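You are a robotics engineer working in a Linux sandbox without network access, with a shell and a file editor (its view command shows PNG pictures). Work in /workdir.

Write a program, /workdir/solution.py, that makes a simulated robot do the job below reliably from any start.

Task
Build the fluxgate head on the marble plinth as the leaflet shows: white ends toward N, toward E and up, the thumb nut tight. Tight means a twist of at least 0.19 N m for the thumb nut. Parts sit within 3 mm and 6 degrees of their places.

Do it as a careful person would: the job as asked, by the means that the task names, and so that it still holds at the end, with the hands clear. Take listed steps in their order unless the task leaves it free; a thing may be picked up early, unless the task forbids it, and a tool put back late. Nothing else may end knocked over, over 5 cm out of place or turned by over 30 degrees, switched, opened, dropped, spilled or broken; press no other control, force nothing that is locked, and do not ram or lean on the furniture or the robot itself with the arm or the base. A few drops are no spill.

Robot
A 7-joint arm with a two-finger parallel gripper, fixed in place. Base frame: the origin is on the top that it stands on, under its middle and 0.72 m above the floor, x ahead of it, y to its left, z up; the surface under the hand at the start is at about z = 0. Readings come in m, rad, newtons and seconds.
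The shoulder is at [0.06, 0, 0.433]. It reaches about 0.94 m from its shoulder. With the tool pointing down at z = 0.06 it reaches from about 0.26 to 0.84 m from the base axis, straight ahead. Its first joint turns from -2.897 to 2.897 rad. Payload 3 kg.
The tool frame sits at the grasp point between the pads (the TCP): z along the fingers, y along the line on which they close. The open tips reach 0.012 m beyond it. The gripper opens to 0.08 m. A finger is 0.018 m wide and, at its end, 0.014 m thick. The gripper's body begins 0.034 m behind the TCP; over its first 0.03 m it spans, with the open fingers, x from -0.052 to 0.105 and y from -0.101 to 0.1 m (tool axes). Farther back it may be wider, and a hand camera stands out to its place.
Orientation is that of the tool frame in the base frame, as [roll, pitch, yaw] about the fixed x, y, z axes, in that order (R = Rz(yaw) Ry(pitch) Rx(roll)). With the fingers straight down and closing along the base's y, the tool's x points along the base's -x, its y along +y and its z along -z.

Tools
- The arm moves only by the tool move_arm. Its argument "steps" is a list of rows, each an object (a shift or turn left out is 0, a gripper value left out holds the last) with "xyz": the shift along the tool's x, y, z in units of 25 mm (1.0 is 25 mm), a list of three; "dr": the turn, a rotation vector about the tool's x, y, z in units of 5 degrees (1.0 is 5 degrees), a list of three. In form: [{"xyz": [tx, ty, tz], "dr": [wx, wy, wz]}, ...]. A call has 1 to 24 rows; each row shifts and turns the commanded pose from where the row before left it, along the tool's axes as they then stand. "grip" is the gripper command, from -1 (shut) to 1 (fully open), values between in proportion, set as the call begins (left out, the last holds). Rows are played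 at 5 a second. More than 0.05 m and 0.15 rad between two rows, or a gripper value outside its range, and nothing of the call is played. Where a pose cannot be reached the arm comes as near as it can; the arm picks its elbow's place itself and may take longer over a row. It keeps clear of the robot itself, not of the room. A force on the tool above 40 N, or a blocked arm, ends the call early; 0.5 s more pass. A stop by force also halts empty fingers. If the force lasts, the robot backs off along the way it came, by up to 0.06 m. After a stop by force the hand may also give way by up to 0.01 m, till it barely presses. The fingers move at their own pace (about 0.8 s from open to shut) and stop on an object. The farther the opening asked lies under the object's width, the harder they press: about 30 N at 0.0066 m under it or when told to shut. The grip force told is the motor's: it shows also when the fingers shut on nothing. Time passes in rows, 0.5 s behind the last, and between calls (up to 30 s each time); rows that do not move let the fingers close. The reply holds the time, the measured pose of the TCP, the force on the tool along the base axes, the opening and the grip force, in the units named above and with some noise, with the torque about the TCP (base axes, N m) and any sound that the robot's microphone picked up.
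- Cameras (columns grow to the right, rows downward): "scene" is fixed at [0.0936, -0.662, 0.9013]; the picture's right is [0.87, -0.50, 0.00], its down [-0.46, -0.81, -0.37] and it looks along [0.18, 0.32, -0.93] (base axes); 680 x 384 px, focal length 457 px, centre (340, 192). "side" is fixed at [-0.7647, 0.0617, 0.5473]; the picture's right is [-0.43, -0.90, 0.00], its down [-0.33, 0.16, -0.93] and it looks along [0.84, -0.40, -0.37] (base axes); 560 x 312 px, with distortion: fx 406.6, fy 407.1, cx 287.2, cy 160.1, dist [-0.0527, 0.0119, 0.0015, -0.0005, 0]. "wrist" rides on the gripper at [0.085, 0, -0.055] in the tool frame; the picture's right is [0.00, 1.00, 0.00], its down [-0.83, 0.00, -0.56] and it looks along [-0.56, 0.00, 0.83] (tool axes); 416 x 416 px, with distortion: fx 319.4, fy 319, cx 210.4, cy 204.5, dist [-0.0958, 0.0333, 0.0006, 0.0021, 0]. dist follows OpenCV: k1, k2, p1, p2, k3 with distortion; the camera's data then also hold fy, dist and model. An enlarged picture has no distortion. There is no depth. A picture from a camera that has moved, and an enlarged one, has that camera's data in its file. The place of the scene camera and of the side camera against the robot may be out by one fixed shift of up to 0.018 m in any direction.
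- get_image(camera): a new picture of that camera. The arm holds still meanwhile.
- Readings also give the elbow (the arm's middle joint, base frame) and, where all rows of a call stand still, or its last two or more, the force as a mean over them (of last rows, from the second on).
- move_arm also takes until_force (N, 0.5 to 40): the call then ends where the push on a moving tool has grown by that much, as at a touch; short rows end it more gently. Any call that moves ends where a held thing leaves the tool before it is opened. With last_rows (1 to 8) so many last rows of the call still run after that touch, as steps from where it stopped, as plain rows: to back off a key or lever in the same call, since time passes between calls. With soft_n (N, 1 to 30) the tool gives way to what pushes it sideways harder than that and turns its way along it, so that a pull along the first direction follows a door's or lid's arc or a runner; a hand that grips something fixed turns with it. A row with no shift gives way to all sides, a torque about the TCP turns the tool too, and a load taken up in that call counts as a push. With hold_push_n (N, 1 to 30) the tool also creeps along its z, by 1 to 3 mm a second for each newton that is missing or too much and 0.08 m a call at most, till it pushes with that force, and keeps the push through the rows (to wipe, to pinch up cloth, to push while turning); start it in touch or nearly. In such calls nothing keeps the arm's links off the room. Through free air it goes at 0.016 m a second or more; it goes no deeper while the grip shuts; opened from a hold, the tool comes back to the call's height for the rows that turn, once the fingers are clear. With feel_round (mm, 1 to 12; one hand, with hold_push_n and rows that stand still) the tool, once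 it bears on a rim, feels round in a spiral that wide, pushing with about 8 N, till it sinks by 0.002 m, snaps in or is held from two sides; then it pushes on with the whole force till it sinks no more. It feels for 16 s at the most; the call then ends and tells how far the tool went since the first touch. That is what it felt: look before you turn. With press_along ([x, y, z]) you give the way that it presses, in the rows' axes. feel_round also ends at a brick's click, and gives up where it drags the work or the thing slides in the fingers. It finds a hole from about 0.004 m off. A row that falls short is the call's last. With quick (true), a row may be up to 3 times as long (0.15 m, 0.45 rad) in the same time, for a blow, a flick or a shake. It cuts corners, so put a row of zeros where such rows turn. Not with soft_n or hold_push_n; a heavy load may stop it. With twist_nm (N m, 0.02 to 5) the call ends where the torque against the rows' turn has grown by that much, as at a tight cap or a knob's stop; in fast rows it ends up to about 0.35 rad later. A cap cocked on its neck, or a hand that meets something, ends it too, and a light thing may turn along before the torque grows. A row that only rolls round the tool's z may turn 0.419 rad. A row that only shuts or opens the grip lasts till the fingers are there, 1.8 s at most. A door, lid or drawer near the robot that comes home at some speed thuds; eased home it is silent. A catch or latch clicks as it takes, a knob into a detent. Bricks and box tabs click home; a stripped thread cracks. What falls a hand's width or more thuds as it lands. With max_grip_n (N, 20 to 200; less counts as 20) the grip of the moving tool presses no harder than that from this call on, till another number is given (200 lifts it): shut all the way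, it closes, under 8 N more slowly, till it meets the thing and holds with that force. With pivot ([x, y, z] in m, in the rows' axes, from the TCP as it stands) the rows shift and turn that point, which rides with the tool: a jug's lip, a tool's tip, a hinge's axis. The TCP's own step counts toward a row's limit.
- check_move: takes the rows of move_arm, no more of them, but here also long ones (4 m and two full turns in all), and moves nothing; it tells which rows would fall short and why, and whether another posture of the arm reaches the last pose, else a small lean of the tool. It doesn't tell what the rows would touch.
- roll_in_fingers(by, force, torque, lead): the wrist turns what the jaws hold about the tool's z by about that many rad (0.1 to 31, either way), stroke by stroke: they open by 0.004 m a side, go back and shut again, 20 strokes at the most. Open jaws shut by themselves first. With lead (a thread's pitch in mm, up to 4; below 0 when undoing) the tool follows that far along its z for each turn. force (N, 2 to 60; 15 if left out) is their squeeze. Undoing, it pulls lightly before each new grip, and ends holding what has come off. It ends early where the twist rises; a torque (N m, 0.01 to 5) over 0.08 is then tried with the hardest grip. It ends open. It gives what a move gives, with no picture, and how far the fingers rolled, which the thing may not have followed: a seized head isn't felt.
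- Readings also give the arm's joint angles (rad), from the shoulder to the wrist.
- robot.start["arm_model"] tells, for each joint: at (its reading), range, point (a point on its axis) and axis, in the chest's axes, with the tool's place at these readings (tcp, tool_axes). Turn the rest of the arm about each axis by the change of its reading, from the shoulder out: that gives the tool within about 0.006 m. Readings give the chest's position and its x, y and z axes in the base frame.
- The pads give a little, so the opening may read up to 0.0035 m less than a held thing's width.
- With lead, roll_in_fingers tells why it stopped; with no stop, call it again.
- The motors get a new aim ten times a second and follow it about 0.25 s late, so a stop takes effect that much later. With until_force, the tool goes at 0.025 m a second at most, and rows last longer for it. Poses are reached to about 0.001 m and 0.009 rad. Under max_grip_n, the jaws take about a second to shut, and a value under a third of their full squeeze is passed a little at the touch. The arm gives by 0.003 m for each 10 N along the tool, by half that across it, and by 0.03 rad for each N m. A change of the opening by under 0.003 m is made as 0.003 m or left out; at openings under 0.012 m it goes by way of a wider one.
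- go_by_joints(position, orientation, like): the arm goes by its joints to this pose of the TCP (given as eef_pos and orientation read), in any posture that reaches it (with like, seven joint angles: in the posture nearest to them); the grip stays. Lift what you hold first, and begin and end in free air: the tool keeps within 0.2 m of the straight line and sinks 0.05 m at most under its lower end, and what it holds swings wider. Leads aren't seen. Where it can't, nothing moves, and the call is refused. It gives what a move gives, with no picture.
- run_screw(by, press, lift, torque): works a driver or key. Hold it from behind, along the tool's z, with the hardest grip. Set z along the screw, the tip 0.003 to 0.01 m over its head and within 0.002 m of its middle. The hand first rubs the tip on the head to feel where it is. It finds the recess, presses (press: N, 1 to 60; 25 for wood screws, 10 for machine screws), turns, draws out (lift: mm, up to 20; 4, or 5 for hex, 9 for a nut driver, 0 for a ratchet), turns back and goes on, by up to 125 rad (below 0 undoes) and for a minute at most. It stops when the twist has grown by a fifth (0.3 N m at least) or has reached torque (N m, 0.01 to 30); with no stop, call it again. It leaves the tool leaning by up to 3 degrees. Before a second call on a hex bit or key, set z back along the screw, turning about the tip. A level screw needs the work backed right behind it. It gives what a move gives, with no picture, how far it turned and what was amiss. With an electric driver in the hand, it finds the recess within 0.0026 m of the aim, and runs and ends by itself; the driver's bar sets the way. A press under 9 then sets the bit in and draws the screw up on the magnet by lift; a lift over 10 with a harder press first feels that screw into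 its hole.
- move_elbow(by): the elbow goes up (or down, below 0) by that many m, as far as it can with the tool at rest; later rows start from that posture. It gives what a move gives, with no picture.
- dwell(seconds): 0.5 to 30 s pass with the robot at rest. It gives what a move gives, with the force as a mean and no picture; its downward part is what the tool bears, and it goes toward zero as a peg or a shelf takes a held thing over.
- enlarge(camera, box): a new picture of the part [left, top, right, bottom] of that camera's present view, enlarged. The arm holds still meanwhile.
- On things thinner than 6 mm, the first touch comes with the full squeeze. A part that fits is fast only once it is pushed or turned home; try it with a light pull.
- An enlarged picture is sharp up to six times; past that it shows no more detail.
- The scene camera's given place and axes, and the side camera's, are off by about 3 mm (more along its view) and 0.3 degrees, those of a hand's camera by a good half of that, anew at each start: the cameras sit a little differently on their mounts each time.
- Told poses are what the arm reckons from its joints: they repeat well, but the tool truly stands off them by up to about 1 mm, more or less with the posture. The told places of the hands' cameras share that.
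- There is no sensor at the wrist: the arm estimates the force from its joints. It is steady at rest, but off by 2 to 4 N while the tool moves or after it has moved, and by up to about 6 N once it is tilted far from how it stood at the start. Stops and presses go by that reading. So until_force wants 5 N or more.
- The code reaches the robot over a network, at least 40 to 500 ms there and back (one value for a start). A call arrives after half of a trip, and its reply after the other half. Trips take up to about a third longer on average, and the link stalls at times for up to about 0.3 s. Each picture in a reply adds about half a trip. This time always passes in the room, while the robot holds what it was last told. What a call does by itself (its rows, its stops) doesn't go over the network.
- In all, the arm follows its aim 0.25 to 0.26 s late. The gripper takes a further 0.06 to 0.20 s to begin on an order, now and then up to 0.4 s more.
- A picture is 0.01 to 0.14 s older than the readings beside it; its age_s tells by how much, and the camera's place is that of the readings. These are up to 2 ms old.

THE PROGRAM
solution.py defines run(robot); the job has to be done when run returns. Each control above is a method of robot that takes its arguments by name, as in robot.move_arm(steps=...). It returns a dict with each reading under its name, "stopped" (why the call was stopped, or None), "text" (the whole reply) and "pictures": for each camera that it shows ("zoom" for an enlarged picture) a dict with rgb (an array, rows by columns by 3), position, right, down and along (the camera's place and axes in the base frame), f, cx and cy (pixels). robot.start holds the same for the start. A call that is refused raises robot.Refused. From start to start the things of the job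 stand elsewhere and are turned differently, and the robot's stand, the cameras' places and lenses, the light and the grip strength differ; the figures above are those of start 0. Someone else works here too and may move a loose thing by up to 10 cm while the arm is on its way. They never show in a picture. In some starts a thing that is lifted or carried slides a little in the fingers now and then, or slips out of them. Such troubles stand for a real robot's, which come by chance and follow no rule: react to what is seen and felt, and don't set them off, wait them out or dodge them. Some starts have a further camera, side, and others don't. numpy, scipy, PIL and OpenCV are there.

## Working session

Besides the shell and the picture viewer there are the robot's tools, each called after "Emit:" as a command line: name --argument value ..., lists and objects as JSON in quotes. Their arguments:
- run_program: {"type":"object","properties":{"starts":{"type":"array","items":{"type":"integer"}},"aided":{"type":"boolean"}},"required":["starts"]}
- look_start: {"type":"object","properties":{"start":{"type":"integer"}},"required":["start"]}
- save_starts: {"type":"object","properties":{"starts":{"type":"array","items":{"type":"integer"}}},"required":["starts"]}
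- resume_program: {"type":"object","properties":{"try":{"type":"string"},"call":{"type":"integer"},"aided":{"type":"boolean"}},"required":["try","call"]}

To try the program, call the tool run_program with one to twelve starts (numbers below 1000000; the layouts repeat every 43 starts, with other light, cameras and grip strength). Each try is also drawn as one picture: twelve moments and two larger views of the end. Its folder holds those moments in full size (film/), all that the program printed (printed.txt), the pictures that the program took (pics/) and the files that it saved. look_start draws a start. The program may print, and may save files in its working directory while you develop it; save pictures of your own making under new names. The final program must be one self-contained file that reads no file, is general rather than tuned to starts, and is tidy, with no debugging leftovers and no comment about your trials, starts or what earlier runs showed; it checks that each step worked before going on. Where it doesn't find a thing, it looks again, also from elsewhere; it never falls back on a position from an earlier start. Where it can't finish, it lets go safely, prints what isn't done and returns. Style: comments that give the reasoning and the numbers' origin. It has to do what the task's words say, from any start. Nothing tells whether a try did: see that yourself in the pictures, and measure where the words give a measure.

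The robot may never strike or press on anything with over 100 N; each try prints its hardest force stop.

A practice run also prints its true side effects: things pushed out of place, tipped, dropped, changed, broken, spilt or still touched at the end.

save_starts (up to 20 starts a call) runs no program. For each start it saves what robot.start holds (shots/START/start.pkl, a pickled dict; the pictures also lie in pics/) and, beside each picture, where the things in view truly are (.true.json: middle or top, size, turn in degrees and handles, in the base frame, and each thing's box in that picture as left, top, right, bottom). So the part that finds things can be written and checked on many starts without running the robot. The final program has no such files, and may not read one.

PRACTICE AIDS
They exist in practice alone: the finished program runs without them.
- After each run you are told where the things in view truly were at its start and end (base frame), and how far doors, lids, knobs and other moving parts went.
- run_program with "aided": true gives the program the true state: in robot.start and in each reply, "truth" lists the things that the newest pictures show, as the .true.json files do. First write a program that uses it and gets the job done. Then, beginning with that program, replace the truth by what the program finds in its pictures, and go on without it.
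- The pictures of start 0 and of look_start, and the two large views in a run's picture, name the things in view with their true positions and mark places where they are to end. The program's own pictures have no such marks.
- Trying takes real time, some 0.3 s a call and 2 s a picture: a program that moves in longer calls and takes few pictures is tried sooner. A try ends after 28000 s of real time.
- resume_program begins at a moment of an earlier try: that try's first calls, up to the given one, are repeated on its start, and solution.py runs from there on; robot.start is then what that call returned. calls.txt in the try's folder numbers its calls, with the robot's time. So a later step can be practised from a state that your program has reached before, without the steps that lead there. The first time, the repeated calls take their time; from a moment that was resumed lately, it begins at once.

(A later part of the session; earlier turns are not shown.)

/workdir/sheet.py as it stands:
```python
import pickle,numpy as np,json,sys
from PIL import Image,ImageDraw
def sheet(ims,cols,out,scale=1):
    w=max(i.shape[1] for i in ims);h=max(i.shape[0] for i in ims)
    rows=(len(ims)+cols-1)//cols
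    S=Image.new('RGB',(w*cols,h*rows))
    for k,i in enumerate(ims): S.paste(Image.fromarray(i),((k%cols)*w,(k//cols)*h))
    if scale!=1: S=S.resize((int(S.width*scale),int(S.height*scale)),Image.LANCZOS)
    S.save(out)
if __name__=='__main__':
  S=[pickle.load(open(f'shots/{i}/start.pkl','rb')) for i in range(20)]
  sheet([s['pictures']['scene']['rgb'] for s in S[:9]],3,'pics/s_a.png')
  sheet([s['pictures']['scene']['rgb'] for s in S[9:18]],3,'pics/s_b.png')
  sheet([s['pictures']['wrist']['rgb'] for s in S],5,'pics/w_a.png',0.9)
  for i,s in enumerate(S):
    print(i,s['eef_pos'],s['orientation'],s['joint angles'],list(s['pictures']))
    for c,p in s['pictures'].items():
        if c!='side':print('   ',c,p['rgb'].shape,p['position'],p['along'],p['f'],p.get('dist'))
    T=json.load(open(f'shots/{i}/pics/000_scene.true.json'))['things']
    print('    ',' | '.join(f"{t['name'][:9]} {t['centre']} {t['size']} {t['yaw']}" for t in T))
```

```bash
cd /workdir && grep -v "^      q" runs/050_start189/trace.txt | awk '/choose blue/{f=1} f' | head -90 | cut -c1-190
```

```text
choose blue sensor cost 0.0 [362.6, -410.8, 72.0] yaw 105.0 tilt 0.0 x -0 o 0.03
play err [-0.2, -0.6, 0.5] t=237.9 [261.6, -301.7, 160.5] yaw 103.3 tilt 2.3 F=[0.6, 1.7, -0.6] w=0.019 
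swing dq 0.02 q [-1.0, 0.4, 0.0, 2.3, -0.0, 0.4, 0.4] t=239.5 [362.7, -411.2, 159.4] yaw 105.2 tilt 0.2 F=[-1.2, 2.6, -0.2] w=0.019 
swing dq 0.02 q [-1.0, 0.4, 0.0, 2.3, -0.0, 0.4, 0.4] t=240.3 [362.5, -411.4, 146.9] yaw 105.2 tilt 0.1 F=[-1.8, 1.4, 0.0] w=0.019 
candidates blue sensor 0.98@[359, -410, 5] 0.91@[356, -406, 0] 0.63@[369, -381, 8]
   fit#70 blue sensor share 0.88 [362.8, -412.2, 5.0] yaw -0.1 tilt 0.0 d [0.2, -1.4, -0.0]
match blue sensor [362.8, -412.2, 5.0] yaw -0.1 tilt 0.0
choose blue sensor cost 0.0 [362.8, -412.2, 72.0] yaw 105.0 tilt 0.0 x 0 o 0.03
can_follow True
open_to 0.030 f=0.0 t=244.3 [362.4, -411.3, 147.1] yaw 105.2 tilt 0.1 F=[-1.7, 1.5, 0.0] w=0.0299 
play err [0.2, 0.1, -0.5] t=246.9 [363.0, -412.1, 97.5] yaw 104.7 tilt 0.1 F=[1.0, 2.2, 0.6] w=0.0299 
candidates blue sensor 0.91@[363, -412, 0] 0.90@[361, -410, 5] 0.82@[354, -392, 8]
   fit#71 blue sensor share 0.93 [362.7, -412.1, 4.9] yaw -2.1 tilt 0.0 d [-0.1, 0.1, -0.1]
match blue sensor [362.7, -412.1, 4.9] yaw -2.1 tilt 0.0
play err [0.2, 0.3, 0.6] t=249.1 [362.9, -411.8, 94.6] yaw 105.2 tilt 0.4 F=[1.3, 0.9, -0.1] w=0.0299 
play err [-0.1, 0.4, -1.0] t=251.5 [362.6, -411.7, 71.0] yaw 105.2 tilt 0.1 F=[0.3, 2.1, 0.5] w=0.0299 
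open_to 0.000 f=42.2 t=253.1 [362.6, -411.8, 72.3] yaw 104.7 tilt 0.1 F=[0.1, 1.9, 1.6] w=0.0156 
play err [-0.0, 0.1, -0.3] t=255.7 [362.7, -412.0, 121.7] yaw 105.2 tilt 0.1 F=[1.0, 0.5, -2.9] w=0.0143 
play err [-0.1, 0.3, -0.9] t=256.9 [362.6, -411.8, 146.1] yaw 105.2 tilt 0.4 F=[0.5, 0.3, -0.9] w=0.0143 
   fit#72 blue sensor share 0.24 [361.8, -411.9, 78.8] yaw -74.1 tilt 1.2 d [-0.6, 0.4, 0.1]
   fit#73 blue sensor share 0.46 [361.1, -408.5, 71.2] yaw -74.2 tilt 5.5 d [-0.4, 0.7, 0.4]
!! sight_load: the blue sensor does not sit square in the fingers
Once more: the blue sensor does not sit square in the fingers.
play err [0.4, -0.2, 0.6] t=262.3 [363.1, -412.1, 208.0] yaw 105.2 tilt 0.4 F=[-0.6, 2.3, -0.1] w=0.0143 
swing dq 0.01 q [-1.3, 0.2, 0.0, 2.5, -0.0, 0.4, 0.3] t=264.4 [206.7, -437.0, 207.1] yaw 90.4 tilt 0.1 F=[0.5, 0.9, 0.4] w=0.0143 
swing dq 0.00 q [-1.2, 0.3, 0.0, 2.5, 0.0, 0.3, 0.3] t=265.4 [207.2, -436.8, 153.8] yaw 90.4 tilt 0.1 F=[-0.7, 2.5, 0.1] w=0.0143 
play err [0.4, -0.2, 21.8] t=278.3 [207.0, -436.8, 85.1] yaw 89.9 tilt 0.1 F=[-0.2, 0.8, -0.9] w=0.0143 stopped in row 4: the force on the tool changed by as much as was asked; the commanded
open_to 0.021 f=0.0 t=279.9 [207.0, -436.9, 85.1] yaw 89.9 tilt 0.1 F=[-0.1, 1.1, -0.5] w=0.0213 
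play err [-0.3, 0.4, -0.3] t=282.1 [206.7, -436.5, 170.8] yaw 89.9 tilt 0.1 F=[-0.8, 2.5, -1.5] w=0.0213 
set_aside ===   real 374s
choose blue sensor cost 0.0 [207.0, -437.1, 84.8] yaw 90.0 tilt 0.0 x 0 o 0.03
play err [-0.5, 0.0, 0.2] t=283.9 [206.5, -437.1, 160.0] yaw 89.9 tilt 0.1 F=[1.1, 3.4, 0.2] w=0.0213 
candidates blue sensor 0.91@[200, -427, 0] 0.48@[217, -403, 8] 0.47@[190, -439, 5]
   fit#74 blue sensor share 0.27 [206.6, -436.2, 17.8] yaw -85.5 tilt 0.1 d [-0.5, 1.0, -0.0]
   fit#75 blue sensor share 0.12 [199.2, -422.5, -0.0] yaw 122.9 tilt 0.0 d [-1.1, 4.2, -0.0]
match blue sensor None
candidates blue sensor 0.83@[206, -425, 0] 0.54@[326, -419, 5] 0.53@[291, -463, 5]
   fit#76 blue sensor share 0.29 [206.6, -436.3, 17.8] yaw -90.2 tilt 0.1 d [-0.5, 1.0, 0.0]
   fit#77 blue sensor share 0.14 [206.5, -425.7, 0.0] yaw 88.5 tilt 0.0 d [0.8, -0.8, 0.0]
match blue sensor None
swing dq 0.07 q [-2.3, -0.3, -0.1, 2.6, -0.0, 0.8, 0.0] t=289.9 [-241.3, -291.9, 339.8] yaw 44.1 tilt 0.1 F=[0.3, 0.3, -0.3] w=0.0213 
   fit#78 plinth share 0.89 [244.3, -273.2, -0.0] yaw -77.0 tilt 0.0 d [0.7, 1.2, -0.0]
spot_plinth ===  True real 385s
candidates blue sensor 0.59@[363, -418, 5] 0.55@[288, -463, 5]
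candidates clamp strap 0.99@[435, -338, 14] 0.96@[438, -341, 0] 0.79@[723, -115, 14]
candidates thumb nut 1.00@[299, -459, 0] 0.97@[300, -461, 13] 0.80@[367, -423, 0]
candidates blue sensor 0.59@[362, -419, 5] 0.55@[287, -463, 5]
open_to 0.080 f=0.1 t=294.3 [-242.5, -291.9, 339.4] yaw 44.1 tilt 0.1 F=[0.5, 1.0, -0.2] w=0.0798 
swing dq 0.26 q [-1.2, 0.0, 0.3, 2.8, -0.0, 0.5, 0.0] t=298.3 [244.8, -270.9, 181.0] yaw 124.0 tilt 10.0 F=[1.0, 1.6, 0.4] w=0.0798 
swing dq 0.01 q [-0.8, 0.1, -0.0, 2.8, 0.0, 0.2, 1.9] t=303.0 [299.9, -273.8, 175.4] yaw 24.0 tilt 0.1 F=[-0.1, 2.2, 1.3] w=0.0798 
swing dq 0.01 q [-1.1, 0.1, -0.0, 2.8, 0.0, 0.2, -1.9] t=310.1 [222.9, -325.1, 175.1] yaw -136.1 tilt 0.1 F=[-0.6, 1.4, 0.5] w=0.0798 
candidates blue sensor 0.64@[344, -392, 5]
candidates blue sensor 0.57@[345, -389, 5]
candidates blue sensor 0.66@[345, -393, 5] 0.64@[333, -267, 5]
   fit#79 blue sensor share 0.15 [283.0, -273.5, 96.7] yaw 120.4 tilt 46.9 d [1.2, -1.6, 0.5]
   fit#80 blue sensor share 0.17 [260.7, -380.7, 65.6] yaw 89.4 tilt 23.0 d [-1.5, -3.0, 3.8]
   fit#81 blue sensor share 0.15 [237.7, -292.2, 75.3] yaw 124.5 tilt 86.3 d [1.3, 4.3, 4.8]
match blue sensor None
examine === blue sensor False real 413s
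swing dq 0.01 q [-1.0, -0.3, 0.0, 2.7, 0.0, 1.0, 0.0] t=321.0 [245.8, -272.5, 321.7] yaw 123.9 tilt 15.2 F=[-0.3, 0.2, 0.3] w=0.0798 
   fit#82 plinth share 0.85 [244.6, -273.7, 0.3] yaw -77.1 tilt 0.0 d [1.0, 0.7, 0.3]
spot_plinth ===  True real 422s
candidates blue sensor 0.81@[365, -414, 5] 0.76@[208, -435, 0] 0.58@[333, -413, 5]
candidates clamp strap 0.98@[436, -340, 14] 0.95@[445, -346, 0] 0.74@[330, -256, 14]
candidates thumb nut 1.00@[300, -460, 0] 0.97@[301, -463, 13] 0.88@[405, -349, 0]
candidates blue sensor 0.81@[364, -413, 5] 0.78@[206, -425, 0] 0.58@[333, -413, 5]
open_to 0.080 f=0.1 t=324.9 [245.8, -272.5, 321.5] yaw 124.0 tilt 15.3 F=[-0.3, 0.2, 0.3] w=0.0798 
swing dq 0.01 q [-0.9, 0.3, 0.0, 2.5, 0.0, 0.4, -0.0] t=326.7 [338.7, -377.0, 178.1] yaw 126.6 tilt 0.3 F=[0.5, 2.0, 0.2] w=0.0798 
swing dq 0.02 q [-0.8, 0.4, -0.0, 2.3, 0.0, 0.5, 1.8] t=331.3 [404.1, -395.4, 178.4] yaw 26.1 tilt 0.1 F=[-2.2, 3.5, -1.6] w=0.0798 
swing dq 0.01 q [-1.0, 0.4, 0.0, 2.3, -0.0, 0.4, -1.8] t=338.3 [332.9, -444.1, 178.8] yaw -133.7 tilt 0.1 F=[0.7, 2.0, 0.5] w=0.0798 
candidates blue sensor 0.84@[364, -413, 5] 0.58@[333, -414, 5]
candidates blue sensor 0.82@[362, -409, 5] 0.65@[299, -454, 5]
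candidates blue sensor 0.66@[425, -313, 5] 0.63@[336, -401, 5]
   fit#83 blue sensor share 0.23 [362.0, -411.4, 8.5] yaw -7.3 tilt 3.0 d [-1.9, 1.3, 3.5]
   fit#84 blue sensor share 0.25 [359.9, -410.9, 9.1] yaw 3.8 tilt 4.8 d [-2.0, -2.2, 4.1]
   fit#85 blue sensor share 0.18 [287.6, -415.4, 59.7] yaw -96.9 tilt 5.4 d [-6.1, -0.4, 1.7]
   fit#86 blue sensor share 0.16 [272.5, -287.7, 74.2] yaw -38.9 tilt 54.9 d [5.2, 3.7, 0.5]
   fit#87 blue sensor share 0.10 [349.5, -281.4, 131.8] yaw 100.0 tilt 45.9 d [3.9, 5.0, -2.4]
match blue sensor None
   fit#88 block share 0.80 [362.7, -412.0, 0.5] yaw -6.0 tilt 0.0 d [0.0, 0.1, 0.5]
   fit#89 block share 0.83 [362.7, -412.0, 0.5] yaw -4.8 tilt 0.0 d [-0.7, 0.4, 0.5]
   fit#90 rest share 0.83 [435.0, -340.7, 0.9] yaw 43.0 tilt 0.0 d [-2.5, -1.9, 0.9]
   fit#91 rest share 0.09 [352.8, -420.9, -0.0] yaw 36.3 tilt 0.0 d [0.2, -4.5, -0.0]
examine === blue sensor False real 448s
open_to 0.080 f=0.0 t=347.1 [332.9, -444.1, 178.9] yaw -133.7 tilt 0.1 F=[0.6, 2.1, 0.5] w=0.0798 
swing dq 0.01 q [-1.2, 0.2, 0.0, 2.7, -0.0, 0.3, 0.0] t=350.4 [192.5, -383.3, 173.8] yaw 109.1 tilt 0.1 F=[0.4, 2.4, -1.8] w=0.0798 
swing dq 0.04 q [-1.1, 0.3, -0.0, 2.5, 0.0, 0.3, 1.8] t=355.1 [249.5, -418.9, 172.9] yaw 8.9 tilt 0.2 F=[-0.1, 2.3, 0.2] w=0.0798 
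swing dq 0.03 q [-1.4, 0.3, 0.0, 2.5, -0.0, 0.3, -1.8] t=362.1 [166.3, -444.9, 172.7] yaw -151.0 tilt 0.2 F=[-0.9, 2.1, 0.8] w=0.0798 
candidates blue sensor 0.90@[197, -430, 0] 0.79@[204, -410, 8] 0.60@[292, -458, 5]
candidates blue sensor 0.62@[208, -443, 0] 0.57@[290, -457, 5] 0.56@[181, -443, 5]
```

View /workdir/runs/050_start189/film.png

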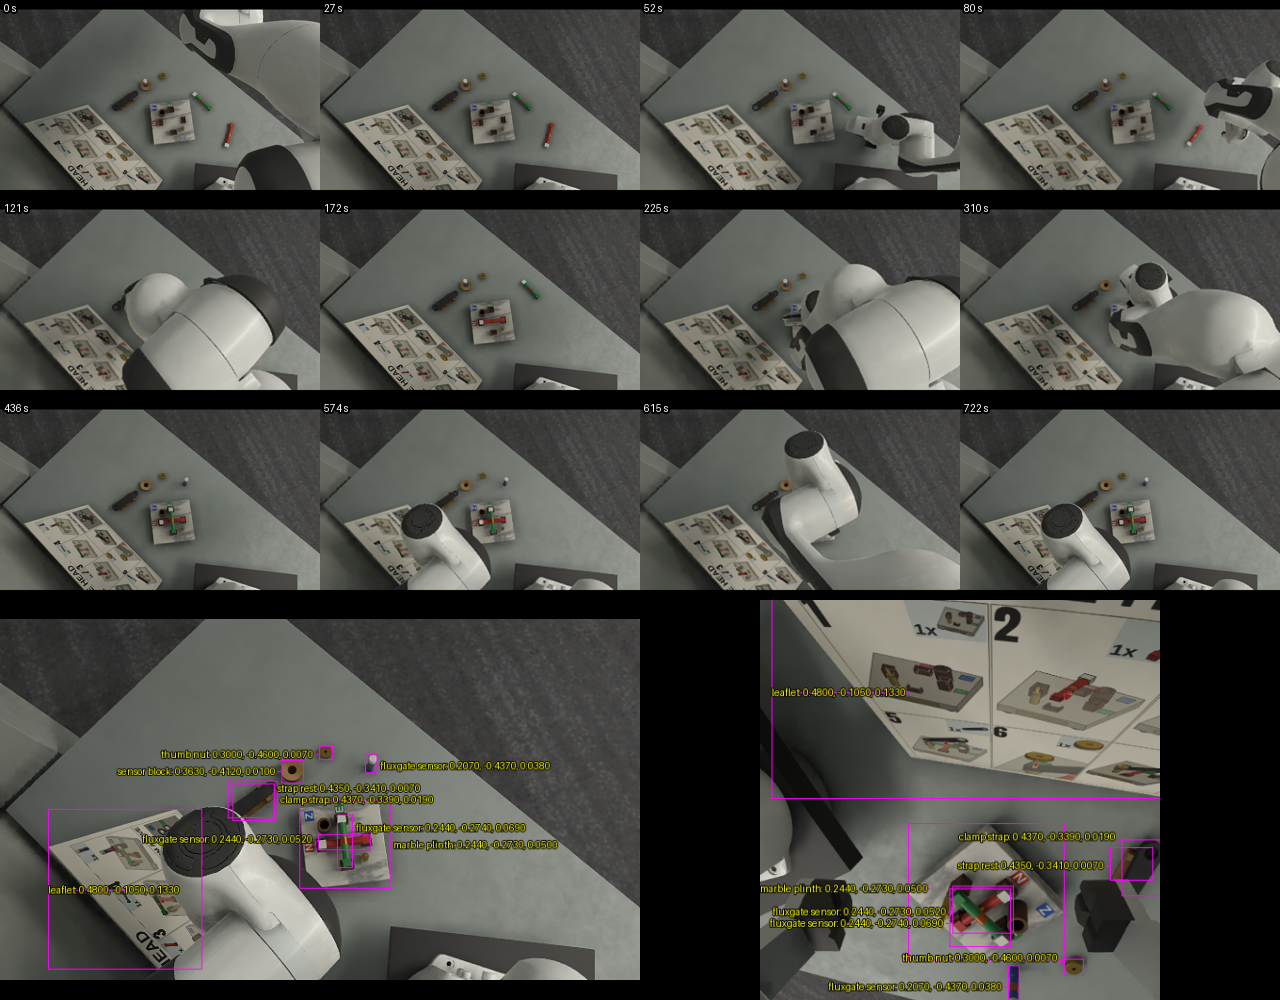

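```bash
cd /workdir && grep -v "^      q" runs/050_start189/trace.txt | awk '/choose blue/{f=1} f' | sed -n 89,102p | cut -c1-190; sed -n 216,328p src/a_shapes.py; sed -n 280,303p src/e_job.py
```

```text
candidates blue sensor 0.90@[197, -430, 0] 0.79@[204, -410, 8] 0.60@[292, -458, 5]
candidates blue sensor 0.62@[208, -443, 0] 0.57@[290, -457, 5] 0.56@[181, -443, 5]
candidates blue sensor 0.97@[196, -442, 0] 0.74@[182, -454, 8] 0.64@[163, -326, 5]
   fit#92 blue sensor share 0.18 [201.8, -426.0, 0.7] yaw 147.8 tilt 5.5 d [5.0, 4.1, 0.7]
   fit#93 blue sensor share 0.25 [199.5, -438.3, 0.9] yaw -147.4 tilt 4.9 d [3.7, 3.4, 0.9]
   fit#94 blue sensor share 0.29 [199.7, -438.3, -6.8] yaw 171.4 tilt 0.6 d [3.8, -3.8, -4.8]
   fit#95 blue sensor share 0.11 [186.5, -385.2, 81.8] yaw 118.1 tilt 17.5 d [-1.8, -6.1, 4.2]
   fit#96 blue sensor share 0.21 [268.9, -282.0, 95.9] yaw 134.9 tilt 48.2 d [1.3, 4.0, -3.7]
match blue sensor None
examine === blue sensor False real 474s
swing dq 0.01 q [-1.0, 0.4, -0.0, 1.8, 0.0, 1.2, -0.0] t=369.7 [385.0, -480.2, 321.5] yaw 124.0 tilt 14.9 F=[-2.3, 2.6, 0.1] w=0.0798 
spot_plinth ===  False real 481s
candidates blue sensor 0.63@[399, -337, 5] 0.58@[344, -393, 5] 0.47@[209, -439, 0]
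candidates clamp strap 0.96@[435, -342, 14] 0.94@[438, -339, 0] 0.79@[433, -772, 14]


# All measures below come from outlines fitted to enlarged pictures from many sides.

def make_plinth():
    """Origin on the table under its middle, x toward E, y toward N."""
    solids = [(box((-77.5, 77.5), (-77.5, 77.5), (11, 40)), 'marble'),
              (lathe((13, 40), (13, 75.5), x=34, y=34), 'brown'),
              (lathe((7, 40), (7, 76.6), (6.4, 77.2), x=-34, y=-34), 'brass'),
              (lathe((2.9, 77.2), (2.9, 98), (2, 99), x=-34, y=-34), 'brass'),
              (box((-10, 10), (58, 76), (39, 40.2)), 'red'),
              (box((56, 76), (-9, 9), (39, 40.2)), 'green'),
              (box((50, 70), (51, 69), (39, 40.2)), 'blue')]
    cradles = []
    for k, floor in enumerate((61.2, 44.2, 61.2, 44.2)):
        top = floor + 8.8
        wall = np.vstack([box((34.1, 52.4), (8.3, 12.4), (floor, top - 1.6)),
                          box((34.1, 52.4), (9.9, 12.4), (top,))])
        for corners in (box((34.1, 52.4), (-12.4, 12.4), (40, floor)), wall, wall * (1, -1, 1),
                        box((48.4, 52.4), (-12.4, 12.4), (floor, top))):
            solids.append((quarters(corners, k), 'brown'))
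        cradles.append(('brown', quarters(box((39, 48), (-8, 0, 8), (floor + 3,)), k)))
    label = box((-7, 7), (-7, 0, 7), (40,))
    marks = [('brown', ring(9, 70, 8, 34, 34))] + cradles + [
        ('brass', box((-34,), (-34,), (50, 60, 70, 77))),
        ('label red', label + (0, 67, 0)), ('label green', label + (66, 0, 0)),
        ('label blue', label + (60, 60, 0)),
        ('grey', np.vstack([ring(5, 40, 4), box((-66, 66), (-66, -40), (40,)),
                            box((-66, -40), (40, 66), (40,))]))]
    return Shape(solids, marks=marks)


def make_bar(colour):
    """A red or green sensor. Origin in its middle, x toward the white end, the marks on its top."""
    def tube(radius, start, end):
        return lathe((radius, start), (radius, end))[:, [2, 0, 1]]
    side = (-7.85, 7.85)
    return Shape([(box((34, 48), side, side), 'white'), (box((-48, -34), side, side), colour),
                  (tube(7.05, 7, 34), colour), (tube(7.05, -34, -7), colour),
                  (tube(6.9, -7, 7), 'copper')],
                 marks=[('warm', box((-3, 0, 3), (-2, 2), (5.5,))),
                        (colour, box((12, 18, 24, 29), (-3, 0, 3), (5.5,))),
                        (colour, box((-12, -24, -34, -44), (-3, 0, 3), (5.5,))),
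                        ('white', box((39, 44), (-3, 3), (6,))),
                        ('not ' + colour, box((-30, -15, 15, 30, 42), (-15, 15), (0,))),
                        ('not ' + colour, box((-60, 40), (-3, 3), (6,)))])


def make_rod():
    """The blue sensor. Origin in the middle of its foot, z toward the white end, the marks on its -x side."""
    return Shape([(lathe((6.5, 0), (8, 1.5), (8, 19), (7.15, 19.8)), 'blue'),
                  (lathe((7.15, 19.8), (7.15, 34)), 'blue'), (lathe((6.95, 34), (6.95, 48)), 'copper'),
                  (lathe((7.15, 48), (7.15, 62)), 'blue'),
                  (lathe((8, 62), (8, 74.2), (6.2, 76)), 'white')],
                 marks=[(look, box((-5.5,), (-2, 2), zs)) for look, zs in (
                     ('warm', (38, 41, 44)), ('blue', (4, 12, 20, 29)), ('blue', (53, 57)), ('white', (67, 72)),
                     ('not blue', (-12, 68)))])


HOLE = 48.1     # the strap's holes from its middle: half the way from stud to socket


def make_strap():
    """Origin on its underside between the holes, x toward the wide hole."""
    body = np.vstack([lathe((15, 0), (15, 9), x=HOLE), lathe((11, 0), (11, 9), x=-HOLE)])
    holes = [(lathe(*profile, x=x), 'black') for x, r in ((HOLE, 8.65), (-HOLE, 3.5))
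             for profile in (((r + 1.1, 9.01), (r, 7.9)), ((r, 7.91), (r, 1.09)),
                             ((r, 1.1), (r + 1.1, -0.01)))]
    inside = np.array([(x, y * (9 + x / 24), 7) for x in range(-40, 40, 10) for y in (-1, 0, 1)])
    beside = [np.array([(x, y * (18.5 + x / 24), 7) for x in range(-50, 51, 20)]) for y in (-1, 1)]
    return Shape([(body, 'black')], holes,
                 marks=[('black', [(0, 0, 7)]), ('black', inside), ('black', ring(11.5, 7, 8, HOLE)),
                        ('black', ring(7, 7, 8, -HOLE)), ('not black', beside[0]), ('not black', beside[1]),
                        ('not black', box((-66,), (-5, 5), (7,))), ('not black', box((70,), (-5, 5), (7,)))])


def make_nut():
    """Origin on its axis at the collar's face."""
    return Shape([(lathe((12.2, 4), (12.9, 4.7), (12.9, 12.3), (12.2, 13)), 'brass'), (lathe((8, 0), (8, 4)), 'brass')],
                 [(lathe((3.05, -0.01), (3.05, 13.01)), 'dark')],
                 marks=[('brass', [(7, 0, 10)]), ('brass', ring(8, 10, 12)), ('not warm', ring(20, 8, 12))])


PLINTH = make_plinth()
PARTS = {'red sensor': make_bar('red'), 'green sensor': make_bar('green'), 'blue sensor': make_rod(),
         'clamp strap': make_strap(), 'thumb nut': make_nut()}

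# The blue sensor stands 5 mm over the table in a wooden block, the strap lies 14 mm up on a rest.
BLOCK = Shape([(lathe((22, 0), (22, 20)), 'wood')], [(lathe((9, 5), (9, 20.01)), 'dark')],
              marks=[('wood', [(16, 0, 18)]), ('wood', ring(17, 17, 12)), ('not warm', ring(31, 10, 12)),
                     ('white', ring(3, 77, 4))])
REST = Shape([(box((-38, 38), (-20, 20), (0, 4)), 'wood')]
             + [(box((x - 4.7, x + 4.7), (-19.5, 19.5), (4, 14)), 'wood') for x in (-30, 30)],
             marks=[('wood', [(30, 0, 14)]), ('wood', box((-30, 30), (-15, 0, 15), (14,))),
                    ('warm', box((-15, 0, 15), (-15, 0, 15), (4,))), ('not warm', box((-20, 0, 20), (-27, 27), (2,))),
                    ('not warm', box((-47, 47), (-12, 12), (6,)))])


def make_leaflet():
    """An A3 board that leans back over its foot. Origin under its middle, y to its back."""
    def face(across, upward):
        return box(across, (0,), (0,) * len(upward)) + np.outer(
            np.tile(upward, len(across)), (0, 0.458, 0.889)) + (0, -96.5, 0)
    # Two rows of four pictures on pale paper; the last one is a dark square.
    marks = [('dim', face((147,), (62,))), ('dim', face((117, 177), (32, 62, 92))),
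             ('pale', face(np.arange(-180, 181, 60), (8, 138))), ('dim', face(np.arange(-180, 181, 60), (-15,))),
             ('pale', face((-202,), (30, 60, 90, 170))), ('pale', face((200,), (30, 60, 90, 170, 200)))]
    for upward in (66, 196):
        marks.append(('dim', face((-163, -143, -60, -40, 37, 57, 137, 157), (upward - 8, upward + 8))))
        marks.append(('pale', face((-103, -3, 98), (upward - 35, upward, upward + 25))))
    return Shape([(np.vstack([box((-210, 210), (-97, 97), (0,)), box((-210, 210), (38, 45), (265,))]), 'white')],
                 marks=marks)

        """(likeness, pose) of what may be the part in a picture, the likeliest first."""
        others, found = self.others(name, HOLDERS.get(name)), []
        for rank, (shape, lie, offset) in enumerate(SIGNS[name]):
            yaws = all_round(1 if shape is BLOCK else 12 if upright(name, lie) else 72)
            found += [(score - 0.03 * rank, pose @ offset)
                      for score, pose in search([view], shape.marks, headings(yaws, lie), around, reach, others)[:2]]
        return sorted(found, key=lambda candidate: -candidate[0])

    def match(self, name, views, guesses, play):
        """Notes the part at the guess whose outline fits best, and tells whether any does."""
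        shape, best = PARTS[name], (CLEAR, None)
        for guess in guesses:
            under = holder(name, guess)
            others = self.others(name, *under) + [(SHAPES[key], pose) for key, pose in under.items()]
            pose, share, _ = fit(views, shape, guess, others, play)
            if share > best[0] and apply(pose, shape.corners)[:, 2].min() > -2 * MM:
                best = share, pose
            if best[0] > SURE and len(views) == 1 and name != 'thumb nut':      # that looks much the same upside down
                break
        self.places.pop(name, None)
        if best[1] is not None:
            self.put(name, best[1])
        return name in self.places
```

```bash
cd /workdir && cat src/b_vision.py; cat dev/refit.py
```

```text
# ---------------------------------------------------------------- pictures

class View:
    """A picture without distortion, and its camera.

    The mount corrects the camera's told place. The hand is what the picture shows of it, as a list of things.
    """

    def __init__(self, picture, mount=SAME, hand=()):
        self.hand = hand
        axes = np.c_[picture['right'], picture['down'], picture['along']]
        self.told = frame(picture['position'], Rotation.from_matrix(axes).as_rotvec())
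        self.pose = self.told @ mount
        self.f = picture['f']
        self.centre = np.array([picture['cx'], picture['cy']]) - 0.5     # pixels counted at their middles
        self.image = cv2.GaussianBlur(picture['rgb'].astype(np.float32), (0, 0), 0.8)
        self.size = np.array(self.image.shape[1::-1])
        self.looks = {}

    @property
    def eye(self):
        return self.pose[:3, 3]

    def project(self, points, pose=None):
        local = apply(inv(self.pose if pose is None else pose), points)
        return local[..., :2] / np.maximum(local[..., 2:], 1e-3) * self.f + self.centre

    def rays(self, pixels):
        rays = np.c_[(pixels - self.centre) / self.f, np.ones(len(pixels))] @ self.pose[:3, :3].T
        return rays / norm(rays, axis=1, keepdims=True)

    def shows(self, pixels, border=0):
        return ((pixels >= border) & (pixels <= self.size - 1 - border)).all(-1)

    def read(self, image, pixels):
        """An image's values at an (n, m, 2) array of pixels."""
        pixels = pixels.astype(np.float32)
        return np.concatenate([cv2.remap(image, pixels[i:i + 30000], None, cv2.INTER_LINEAR,
                                         borderMode=cv2.BORDER_REPLICATE)
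                               for i in range(0, len(pixels), 30000)])

    def look(self, name):
        """How much each pixel looks like a paint or a kind of paint, from 0 to 1."""
        if not self.looks:
            self.looks = self._sort_pixels()
        if name.startswith('not '):
            return 1 - self.looks[name[4:]]
        if name.startswith('label '):       # half of a label is its white letter, and a cradle may hide it
            return 0.3 + 0.7 * self.looks[name[6:]]
        return self.looks[name]

    def _sort_pixels(self):
        # Logarithms turn exposure and colour cast into offsets. The cast is taken
        # from the greyish pixels, the light from each pixel's wide neighbourhood.
        logs = np.log(self.image + 6)
        light = logs.mean(2)
        tint = (logs[..., 0] - logs[..., 1] / 2 - logs[..., 2] / 2) + 0.866j * (logs[..., 1] - logs[..., 2])
        grey = tint[(np.abs(tint) < 0.3) & (light >= np.median(light))]
        if len(grey):
            tint = tint - np.median(grey.real) - 1j * np.median(grey.imag)
        window = min(0.13 * self.f / max(self.eye[2], 0.05), self.size.min() * 0.8)
        small = cv2.resize((light * 40).astype(np.uint8), None, fx=0.25, fy=0.25, interpolation=cv2.INTER_AREA)
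        light = light - cv2.resize(cv2.medianBlur(small, int(window / 8) * 2 + 1), tuple(self.size)) / 40

        def ramp(values, low, high):
            return np.clip((values - low) / (high - low), 0, 1)

        def hue(degrees, spread, strong):
            off = np.angle(tint * np.exp(-1j * degrees * DEG)) / DEG
            return ramp(np.abs(off), 2 * spread, spread) * ramp(np.abs(tint), strong * 0.4, strong)

        grey = ramp(np.abs(tint), 0.4, 0.2)
        looks = {'red': hue(0, 9, 0.6), 'green': hue(140, 25, 0.35), 'blue': hue(218, 25, 0.4),
                 'brass': hue(44, 9, 0.55), 'wood': hue(33, 10, 0.45), 'warm': hue(30, 22, 0.45),
                 'brown': hue(16, 14, 0.35) * ramp(light, -0.1, -0.45), 'grey': grey * ramp(light, -0.6, -0.3),
                 'white': grey * ramp(light, -0.1, 0.25), 'black': grey * ramp(light, -0.25, -0.6),
                 'pale': grey * ramp(light, 0, 0.1), 'dim': ramp(light, 0, -0.12)}
        return {name: image.astype(np.float32) for name, image in looks.items()}


FAINT = 0.45     # a likeness under this is no sighting


def likeness(view, marks, poses):
    """How well the marks match at each pose: the geometric mean over their groups."""
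    total, alive = np.zeros(len(poses)), np.arange(len(poses))
    for look, points in marks:
        pixels = view.project(points @ poses[alive, :3, :3].swapaxes(1, 2) + poses[alive, None, :3, 3])
        values = np.where(view.shows(pixels), view.read(view.look(look), pixels), 0.3)
        total[alive] += np.log(0.05 + 0.95 * values.mean(1)) / len(marks)
        alive = alive[total[alive] > np.log(FAINT)]
        if not len(alive):
            break
    return np.exp(total)


def all_round(count):
    return np.arange(count) * 2 * np.pi / count


def headings(yaws, *lies):
    return np.array([flat(0, 0, yaw) @ lie for lie in lies or [SAME] for yaw in yaws])


def search(views, marks, turns, around, reach, others, step=0.003, heights=None):
    """The likeliest poses of a thing within reach of a point, as (likeness, pose) pairs, the best first.

    Its first mark is put on every spot of that look which the others neither hide nor take
    up, and the thing is tried there in each of the turns. The spots are as high as the turns
    have that mark, or at the given heights; to tell those apart, two views have to agree.
    """
    look, points = marks[0]
    anchors = turns[:, :3, :3] @ points[0] + turns[:, :3, 3]
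    steps = np.arange(-reach, reach, step)
    spots = box(around[0] + steps, around[1] + steps, anchors[:1, 2] if heights is None else heights)
    values = np.zeros((len(views), len(spots)))
    for row, view in zip(values, views):
        pixels = view.project(spots)
        row[:] = view.read(view.look(look), pixels[:, None])[:, 0] * view.shows(pixels)
        lit = row > 0.3
        row[lit] *= (cast([*others, *view.hand], view.eye, view.rays(pixels[lit]))[0]
                     > norm(spots[lit] - view.eye, axis=1) - 0.004)
    values = np.sort(values, axis=0)[-2:].min(0)
    spots = spots[np.argsort(-values)[:min(np.sum(values > 0.3), 20000)]]
    if not len(spots):
        return []
    scores = np.zeros((len(turns), len(spots)))
    for row, turn, anchor in zip(scores, turns, anchors):
        poses = np.tile(turn, (len(spots), 1, 1))
        poses[:, :3, 3] += spots - anchor
        row[:] = np.sort([likeness(view, marks, poses) for view in views], axis=0)[-2:].mean(0)
    found, turns = [], Rotation.from_matrix(turns[:, :3, :3])
    while len(found) < 3 and scores.max() > FAINT:
        row, column = np.unravel_index(scores.argmax(), scores.shape)
        close = norm(spots - spots[column], axis=1) < 0.03
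        alike = (turns * turns[row].inv()).magnitude() < 0.4
        # The marks leave some play, so take the middle of the poses that do as well as the best.
        rows, columns = np.nonzero((scores > scores.max() - 0.015) & close & alike[:, None])
        turn = turns[rows].mean()
        found.append((scores.max(), frame(spots[columns].mean(0) - turn.apply(points[0]), turn.as_rotvec())))
        scores[:, close] = 0
    return found


def outline(view, shape, pose, others):
    """Points of the shape where the picture should show one paint against another.

    Gives them in the shape's frame, with their pixels, the edges' normals there
    and the step in colour along these normals.
    """
    eye = apply(inv(pose), view.eye)
    edges = np.vstack([s.edges for s in shape.solids + shape.holes])
    normals = np.vstack([s.edge_normals for s in shape.solids + shape.holes])
    facing = np.einsum('nj,nkj->nk', eye - edges[:, 0], normals) > 0
    sharp = (normals[:, 0] * normals[:, 1]).sum(1) < 0.9
    edges = edges[(facing[:, 0] != facing[:, 1]) | sharp]
    ends = view.project(apply(pose, edges))
    along = ends[:, 1] - ends[:, 0]
    run = np.r_[0, np.cumsum(np.clip(norm(along, axis=1), 1e-6, 1500))]
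    stops = np.arange(2, run[-1], 4.0)                  # a point every 4 pixels
    edge = np.searchsorted(run, stops) - 1
    share = ((stops - run[edge]) / np.diff(run)[edge])[:, None]
    points = edges[edge, 0] * (1 - share) + edges[edge, 1] * share
    pixels = view.project(apply(pose, points))
    inside = view.shows(pixels, 4)
    points, pixels, along = points[inside], pixels[inside], along[edge][inside]
    across = along[:, ::-1] * (-1, 1) / np.maximum(norm(along, axis=1, keepdims=True), 1e-9)
    probes = np.vstack([pixels + across * d for d in (-0.1, 0.1, -2, 2)])
    depth, paint = (a.reshape(4, -1) for a in cast([(shape, pose), *others, *view.hand], view.eye, view.rays(probes)))
    keep = ((np.abs(depth[:2].min(0) - norm(points - eye, axis=1)) < 2.5 * MM) & (paint[0] != paint[1])
            & (paint[:2] == paint[2:]).all(0) & (paint != PAINT['robot']).all(0))
    return points[keep], pixels[keep], across[keep], (COLOURS[paint[1]] - COLOURS[paint[0]])[keep]


def find_edges(view, pixels, across, step, reach):
    """How far along its normal each edge truly lies (pixels), and how clear it is (0 to 1)."""
    offsets = np.arange(-reach - 1.0, reach + 2)
    line = pixels[:, None] + offsets[None, :, None] * across[:, None]
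    sideways = (across[:, ::-1] * (1, -1))[:, None]
    colours = sum(view.read(view.image, line + d * sideways) for d in (-1.5, 0, 1.5)) / 3
    either = (np.ptp(step, axis=1) < 0.15) & (np.abs(step.mean(1)) < 0.6)       # shaded white is darker than marble
    step = step - 0.7 * step.mean(1, keepdims=True)     # shadows change the light, not the tint
    step /= norm(step, axis=1, keepdims=True)
    slope = np.einsum('nmc,nc->nm', colours[:, 2:] - colours[:, :-2], step) / 2
    slope[either] = np.maximum(slope[either], -0.7 * slope[either])
    offsets = offsets[1:-1]
    peak = np.clip((slope * (1 - 0.3 * (offsets / reach) ** 2)).argmax(1), 1, len(offsets) - 2)
    before, at, after = (slope[np.arange(len(peak)), peak + d] for d in (-1, 0, 1))
    good = (at >= before) & (at >= after) & (at > 0.8)
    offset = offsets[peak] + 0.5 * (before - after) / np.minimum(before - 2 * at + after, -1e-6)
    return np.where(good, offset, 0), np.where(good, np.minimum(at / 4, 1), 0)


ON_TABLE = (0.02, 0.02, 0.5 * MM, 1e-4, 1e-4, 0.3)      # how freely a fit may shift (m) and turn (rad)
MOUNT_PLAY = (2 * MM,) * 3 + (0.2 * DEG,) * 3           # the hand camera's, as the robot's data give it
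MODEL_PLAY = 0.2 * MM       # a model may be this much too full or too lean, which must not pass for distance


def fit(views, shape, pose, others=(), play=ON_TABLE, axes=None, reaches=(5, 3, 1.5, 0.8), mount=None):
    """Moves a pose until the shape's outline lies on the pictures' edges.

    Edges are sought within each reach (mm) in turn. The play counts in the frame
    'axes' (upright at the shape's middle if left out). With a mount, the camera's
    mount is fitted too. Gives the pose, the share of the outline that was found
    in place, and the mount.
    """
    axes = frame(apply(pose, shape.middle)) if axes is None else axes
    offset = inv(axes) @ pose
    scale = np.r_[play, MODEL_PLAY / shape.radius, MOUNT_PLAY if mount is not None else ()]

    def state(x):
        x = x * scale
        return axes @ frame(x[:3], x[3:6]) @ offset, None if mount is None else mount @ frame(x[7:10], x[10:])

    def misses(x):
        """Each point's distance from its edge, in mm at the thing."""
        moved, camera = state(x)
        return np.concatenate([
            ((view.project(apply(moved, points + (points - shape.middle) * x[6] * scale[6]),
                           None if camera is None else view.told @ camera) - edge) * across).sum(1) * grain
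            for view, points, edge, across, grain in found])

    def cost(x):
        # Cauchy's loss: a wrong edge pulls little. Neighbouring points err together, hence the 0.5.
        miss = misses(x)
        return np.r_[np.sign(miss) * np.sqrt(np.log1p((miss / soft) ** 2)) * weights * 0.5, x]

    x = np.zeros(len(scale))
    for reach in reaches:
        moved, camera = state(x)
        found, weights = [], []
        for view in views:
            if camera is not None:
                view.pose = view.told @ camera
            points, pixels, across, step = outline(view, shape, moved, others)
            if len(points):
                grain = norm(apply(moved, shape.middle) - view.eye) / view.f / MM
                off, clear = find_edges(view, pixels, across, step, max(3, round(reach / grain)))
                found.append((view, points, pixels + off[:, None] * across, across, grain))
                weights.append(clear)
        if sum(map(len, weights)) < 15:
            return pose, 0.0, mount
        weights, soft = np.concatenate(weights), max(reach / 3.5, 0.5 * found[0][4])
        x = least_squares(cost, x, max_nfev=15).x
    moved, camera = state(x)
    return moved, np.mean((np.abs(misses(x)) < 2 * soft) & (weights > 0)), camera
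"""refit the recorded fits with the present code: python dev/refit.py RUN..."""
import sys; runs=sys.argv[1:]; sys.argv=['x']
exec(open('/workdir/dev/ov.py').read().split("if __name__")[0])
for run in runs:
    F=load(run); rows={}
    for n,f in F.items():
        if f['result'][1]<.38 or f['name']=='leaflet' or f['k'].get('mount') is not None: continue
        views,shape,others=unpack(f)
        r=fit(views,shape,f['pose'],others,*f['a'],**f['k'])
        d=norm(apply(r[0],shape.middle)-apply(f['result'][0],shape.middle))*1e3
        rows.setdefault(f['name'],[]).append((n,f['result'][1],r[1],d))
    for k,v in rows.items():
        v=np.array(v); print(run,k,len(v),'old',v[:,1].mean().round(3),'new',v[:,2].mean().round(3),'min',v[:,2].min().round(2),'moved',[(int(a[0]),round(a[1],2),round(a[2],2),round(a[3],1)) for a in v.tolist() if a[3]>.4])
```

```bash
cd /workdir && grep -v "^      q" runs/050_start181/trace.txt | awk '/examine === green/{f=1} f' | head -64 | cut -c1-200; cat dev/ov.py
```

```text
examine === green sensor True real 304s
find === green sensor True real 304s
choose green sensor cost 1.2 [2.8, -280.2, 15.4] yaw 87.2 tilt 6.0 x 12 o 0.028
swing dq 0.08 q [-1.7, 0.1, -0.1, 2.8, -0.0, 0.3, -0.1] t=241.0 [-6.1, -331.9, 159.9] yaw 87.1 tilt 6.2 F=[0.9, -0.3, 0.0] w=0.0797 
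swing dq 0.00 q [-1.7, 0.4, 0.0, 2.9, 0.3, -0.0, -0.4] t=242.4 [2.0, -288.4, 89.6] yaw 87.2 tilt 6.1 F=[1.4, -0.1, 0.1] w=0.0797 
can_follow True
open_to 0.028 f=0.1 t=245.0 [2.2, -287.9, 89.7] yaw 87.2 tilt 6.1 F=[1.7, 1.1, -0.2] w=0.0275 
play err [0.7, -0.1, 0.6] t=247.7 [3.4, -283.1, 41.9] yaw 87.2 tilt 6.1 F=[0.9, 0.2, 0.6] w=0.0275 
candidates green sensor 1.00@[4, -268, 8]
   fit#33 green sensor share 0.54 [3.5, -267.7, 8.8] yaw -93.7 tilt 13.6 d [0.1, 0.6, -0.2]
   fit#34 green sensor share 0.66 [3.6, -268.0, 8.1] yaw -93.0 tilt 0.0 d [-0.6, 0.2, 0.1]
match green sensor [3.6, -268.0, 8.1] yaw -93.0 tilt 0.0
play err [-1.0, -0.6, -1.0] t=250.7 [1.9, -282.9, 36.3] yaw 87.2 tilt 6.1 F=[2.1, 0.9, 0.7] w=0.0275 
play err [0.3, 0.1, 0.8] t=253.1 [3.3, -279.9, 16.2] yaw 87.2 tilt 5.7 F=[1.0, 0.8, -1.0] w=0.0275 
open_to 0.000 f=26.8 t=255.1 [3.3, -279.9, 16.3] yaw 87.2 tilt 5.7 F=[0.4, 0.8, -0.8] w=0.0131 
play err [0.5, 0.4, -0.2] t=256.7 [3.5, -279.6, 35.2] yaw 86.7 tilt 6.1 F=[1.3, -0.8, -0.6] w=0.0131 
play err [-0.5, -0.5, 0.4] t=258.5 [2.2, -286.2, 90.5] yaw 87.3 tilt 6.0 F=[1.2, 0.3, -0.7] w=0.0131 
   fit#35 green sensor share 0.56 [2.6, -274.1, 82.6] yaw -92.5 tilt 13.8 d [-0.2, -0.1, -0.4]
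   fit#36 green sensor share 0.30 [2.2, -291.1, 67.6] yaw -94.3 tilt 19.0 d [0.1, -1.2, 0.8]
sight_load held [10.94, -0.16, 8.95] x [-0.994, 0.003, -0.109] z [0.107, 0.239, -0.965]
pick === green sensor  real 334s
play err [-0.2, -0.4, 0.1] t=262.3 [-6.9, -332.5, 160.1] yaw 87.3 tilt 6.0 F=[0.5, 0.6, -0.4] w=0.0131 
swing dq 0.01 q [-0.8, 0.2, -0.0, 2.7, 1.3, 0.2, -0.0] t=266.1 [283.9, -323.8, 160.0] yaw 59.3 tilt 15.2 F=[1.3, 0.4, -0.6] w=0.0131 
swing dq 0.03 q [-0.8, 0.3, -0.0, 2.7, 1.7, 0.2, -0.4] t=267.6 [262.7, -284.8, 139.6] yaw 58.8 tilt 15.0 F=[0.1, 0.6, -1.4] w=0.0131 
   fit#37 green sensor share 0.53 [270.6, -275.9, 131.5] yaw -123.2 tilt 1.1 d [0.1, 0.0, -0.7]
   fit#38 green sensor share 0.58 [270.7, -275.7, 131.8] yaw -123.2 tilt 1.1 d [-0.6, -2.4, -3.6]
sight_load held [10.94, -0.25, 9.63] x [-0.992, -0.004, -0.129] z [0.124, 0.239, -0.963]
   fit#39 plinth share 0.79 [269.8, -275.0, -0.0] yaw -122.1 tilt 0.0 d [-0.3, 0.5, -0.0]
play err [-0.8, 0.6, 0.2] t=273.0 [261.1, -283.8, 94.4] yaw 59.9 tilt 15.7 F=[0.9, 0.5, -0.2] w=0.0131 
   fit#40 green sensor share 0.53 [269.0, -274.4, 86.4] yaw -122.6 tilt 0.0 d [-0.3, 0.3, -0.1]
   fit#41 green sensor share 0.45 [265.8, -281.8, 78.7] yaw -123.2 tilt 5.0 d [-0.1, 2.3, 1.0]
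sight_load held [11.03, -0.65, 9.65] x [-0.991, -0.012, -0.132] z [0.126, 0.24, -0.962]
   fit#42 plinth share 0.75 [269.6, -274.7, -0.1] yaw -122.1 tilt 0.0 d [-0.1, 0.4, -0.1]
play err [0.4, -0.1, -0.3] t=276.7 [262.6, -284.5, 89.8] yaw 60.4 tilt 15.7 F=[1.5, -0.4, 0.4] w=0.0131 
play err [-0.5, -0.3, 11.5] t=279.0 [261.7, -284.7, 84.6] yaw 60.4 tilt 15.7 F=[1.9, 0.7, -1.4] w=0.0131 stopped in row 8: the force on the tool changed by as much as was asked; the commanded pose now
feel_round t=284.3 [260.4, -282.9, 81.1] yaw 59.9 tilt 16.4 F=[1.7, 0.8, 0.7] w=0.0131 stopped in row 5: it sank and bears again, or is held from two sides; the commanded pose is now the measured o
play err [0.0, 0.0, 8.0] t=285.9 [260.4, -282.9, 81.1] yaw 59.9 tilt 16.4 F=[1.9, 1.4, 0.1] w=0.0131 stopped in row 4: the force on the tool changed by as much as was asked; the commanded pose now lie
feel_round t=291.0 [259.9, -283.6, 81.6] yaw 59.3 tilt 16.0 F=[1.5, 1.0, -0.4] w=0.0131 stopped in row 5: it sank and bears again, or is held from two sides; the commanded pose is now the measured o
lower === False h 4.5
play err [-0.2, 0.2, -0.3] t=292.2 [262.0, -284.2, 89.8] yaw 60.4 tilt 15.9 F=[-0.4, 0.9, -1.0] w=0.0131 
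!! seat: the green sensor did not go in
Once more: the green sensor did not go in.
play err [0.0, 0.1, 0.5] t=295.6 [281.7, -322.1, 160.5] yaw 60.3 tilt 15.9 F=[2.0, 0.2, 0.0] w=0.0131 
swing dq 0.04 q [-0.8, 0.2, -0.0, 2.7, 1.3, 0.2, -0.0] t=296.7 [281.7, -322.0, 160.2] yaw 60.4 tilt 15.9 F=[1.5, 0.5, -1.2] w=0.0131 
swing dq 0.02 q [-0.8, 0.2, 0.0, 2.7, 1.7, 0.2, -0.4] t=298.2 [262.7, -284.6, 140.0] yaw 60.3 tilt 15.8 F=[1.2, 0.0, -0.6] w=0.0131 
   fit#43 green sensor share 0.56 [270.2, -274.9, 132.1] yaw -122.8 tilt 1.2 d [-0.1, 0.2, -0.0]
   fit#44 green sensor share 0.56 [270.2, -274.8, 132.3] yaw -122.9 tilt 1.3 d [-1.5, -5.7, -7.5]
sight_load held [11.13, -0.85, 9.66] x [-0.987, -0.018, -0.158] z [0.149, 0.241, -0.959]
   fit#45 plinth share 0.80 [269.5, -275.1, 0.2] yaw -122.1 tilt 0.0 d [-0.1, -0.4, 0.2]
play err [-0.5, 0.4, -0.6] t=303.5 [261.7, -284.8, 93.6] yaw 60.9 tilt 16.2 F=[1.3, 0.8, -1.0] w=0.0131 
   fit#46 green sensor share 0.52 [269.4, -274.4, 85.8] yaw -122.4 tilt 0.3 d [0.3, 0.3, -0.2]
   fit#47 green sensor share 0.54 [269.5, -274.2, 86.0] yaw -122.4 tilt 0.4 d [-1.0, -5.4, -7.6]
sight_load held [11.48, -0.81, 9.9] x [-0.987, -0.02, -0.158] z [0.149, 0.236, -0.96]
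   fit#48 plinth share 0.78 [269.8, -274.6, -0.1] yaw -122.1 tilt 0.0 d [0.3, 0.5, -0.1]
play err [-0.3, -0.1, 0.2] t=307.2 [262.0, -285.1, 90.3] yaw 61.3 tilt 16.2 F=[1.2, 0.6, -0.1] w=0.0131 
play err [0.2, -0.6, 12.0] t=309.3 [262.5, -285.6, 85.1] yaw 61.3 tilt 16.2 F=[1.5, 1.1, 0.6] w=0.0131 stopped in row 6: the force on the tool changed by as much as was asked; the commanded pose now l
feel_round t=318.6 [260.3, -283.0, 80.9] yaw 59.7 tilt 16.8 F=[2.2, -0.7, 0.8] w=0.0134 stopped in row 5: it sank and bears again, or is held from two sides; the commanded pose is now the measured o
play err [0.0, 0.0, 7.8] t=320.1 [260.3, -283.0, 80.9] yaw 59.7 tilt 16.7 F=[2.0, 0.2, 0.1] w=0.0134 stopped in row 3: the force on the tool changed by as much as was asked; the commanded pose now lie
feel_round t=325.8 [260.0, -283.6, 80.7] yaw 59.1 tilt 16.6 F=[1.6, 1.5, 1.5] w=0.0134 stopped in row 5: it sank and bears again, or is held from two sides; the commanded pose is now the measured o
lower === False h 3.6
play err [0.0, -0.2, 0.2] t=327.0 [262.3, -285.2, 90.3] yaw 61.1 tilt 16.1 F=[1.3, 0.6, -1.0] w=0.0134 
!! seat: the green sensor did not go in
Once more: the green sensor did not go in.
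play err [-0.1, -0.0, 0.8] t=330.1 [278.8, -318.7, 160.8] yaw 61.1 tilt 16.1 F=[1.5, -0.5, -0.8] w=0.0134 
"""overlay recorded fits: python dev/ov.py RUN n n n"""
import sys,pickle,glob,time; sys.path[:0]=['dev','.']
exec(''.join(open(f).read() for f in sorted(glob.glob('src/*.py'))))
import sheet
def load(run):
    return {f['n']:f for f in pickle.load(open(glob.glob(f"runs/{run}*")[0]+'/fits.pkl','rb'))}
def unpack(f):
    views=[]
    for pic,pose,hand in f['views']:
        v=View(pic,hand=[(hand_shape(o),p) for p,o in hand]); v.pose=pose; v.rgb=pic['rgb']; views.append(v)
    return views,SHAPES[f['name']],[(SHAPES[n],p) for n,p in f['others']]
def draw(v,shape,pose,others,k=1.5):
    im=cv2.resize(v.rgb,None,fx=k,fy=k,interpolation=cv2.INTER_CUBIC)
    pts,px,ac,st=outline(v,shape,pose,others)
    if len(pts):
        grain=norm(apply(pose,shape.middle)-v.eye)/v.f/MM
        off,cl=find_edges(v,px,ac,st,max(3,round(.8/grain)))
        for p,o,c in zip(px,off,cl):
            col=(255,0,255) if c==0 else (0,255,0) if abs(o*grain)<max(.4,grain) else (255,255,0)
            cv2.circle(im,tuple(np.round(((p+.5)*k-.5)*8).astype(int)),8,col,-1,cv2.LINE_AA,3)
    return im
if __name__=='__main__':
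    F=load(sys.argv[1]); ims=[]
    for a in sys.argv[2:]:
        n,*sel=a.split(':'); f=F[int(n)]; views,shape,others=unpack(f)
        for j,v in enumerate(views):
            if not sel or str(j) in sel: ims.append(draw(v,shape,f['result'][0],others))
    sheet.sheet(ims,min(3,len(ims)),'pics/v.png')
```

```bash
cd /workdir && grep -v "^      q" runs/050_start181/trace.txt | grep -B8 "examine === green" | cut -c1-160; python dev/ov.py 050_start181 33 35 37:1 40:1 28:0 28:1
```

```text
   fit#26 green sensor share 0.76 [3.7, -268.3, 8.5] yaw -93.0 tilt 0.5 d [-0.7, -0.6, 0.5]
   fit#27 green sensor share 0.78 [3.7, -268.3, 8.5] yaw -93.0 tilt 0.5 d [2.5, -1.0, 0.5]
   fit#28 green sensor share 0.77 [3.7, -268.3, 8.5] yaw -93.0 tilt 0.5 d [0.1, -0.2, 1.6]
   fit#29 green sensor share 0.78 [3.7, -268.3, 8.5] yaw -93.0 tilt 1.1 d [0.1, -0.2, 1.7]
   fit#30 green sensor share 0.77 [3.7, -268.3, 8.5] yaw -93.1 tilt 0.4 d [0.1, -0.2, 1.7]
   fit#31 green sensor share 0.79 [3.4, -268.3, 9.0] yaw -92.8 tilt 76.4 d [-0.2, -0.2, 2.1]
   fit#32 green sensor share 0.65 [3.5, -268.3, 8.9] yaw -93.3 tilt 28.1 d [-0.1, -0.3, 2.1]
match green sensor [3.4, -268.3, 9.0] yaw -92.8 tilt 13.6
examine === green sensor True real 304s
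```

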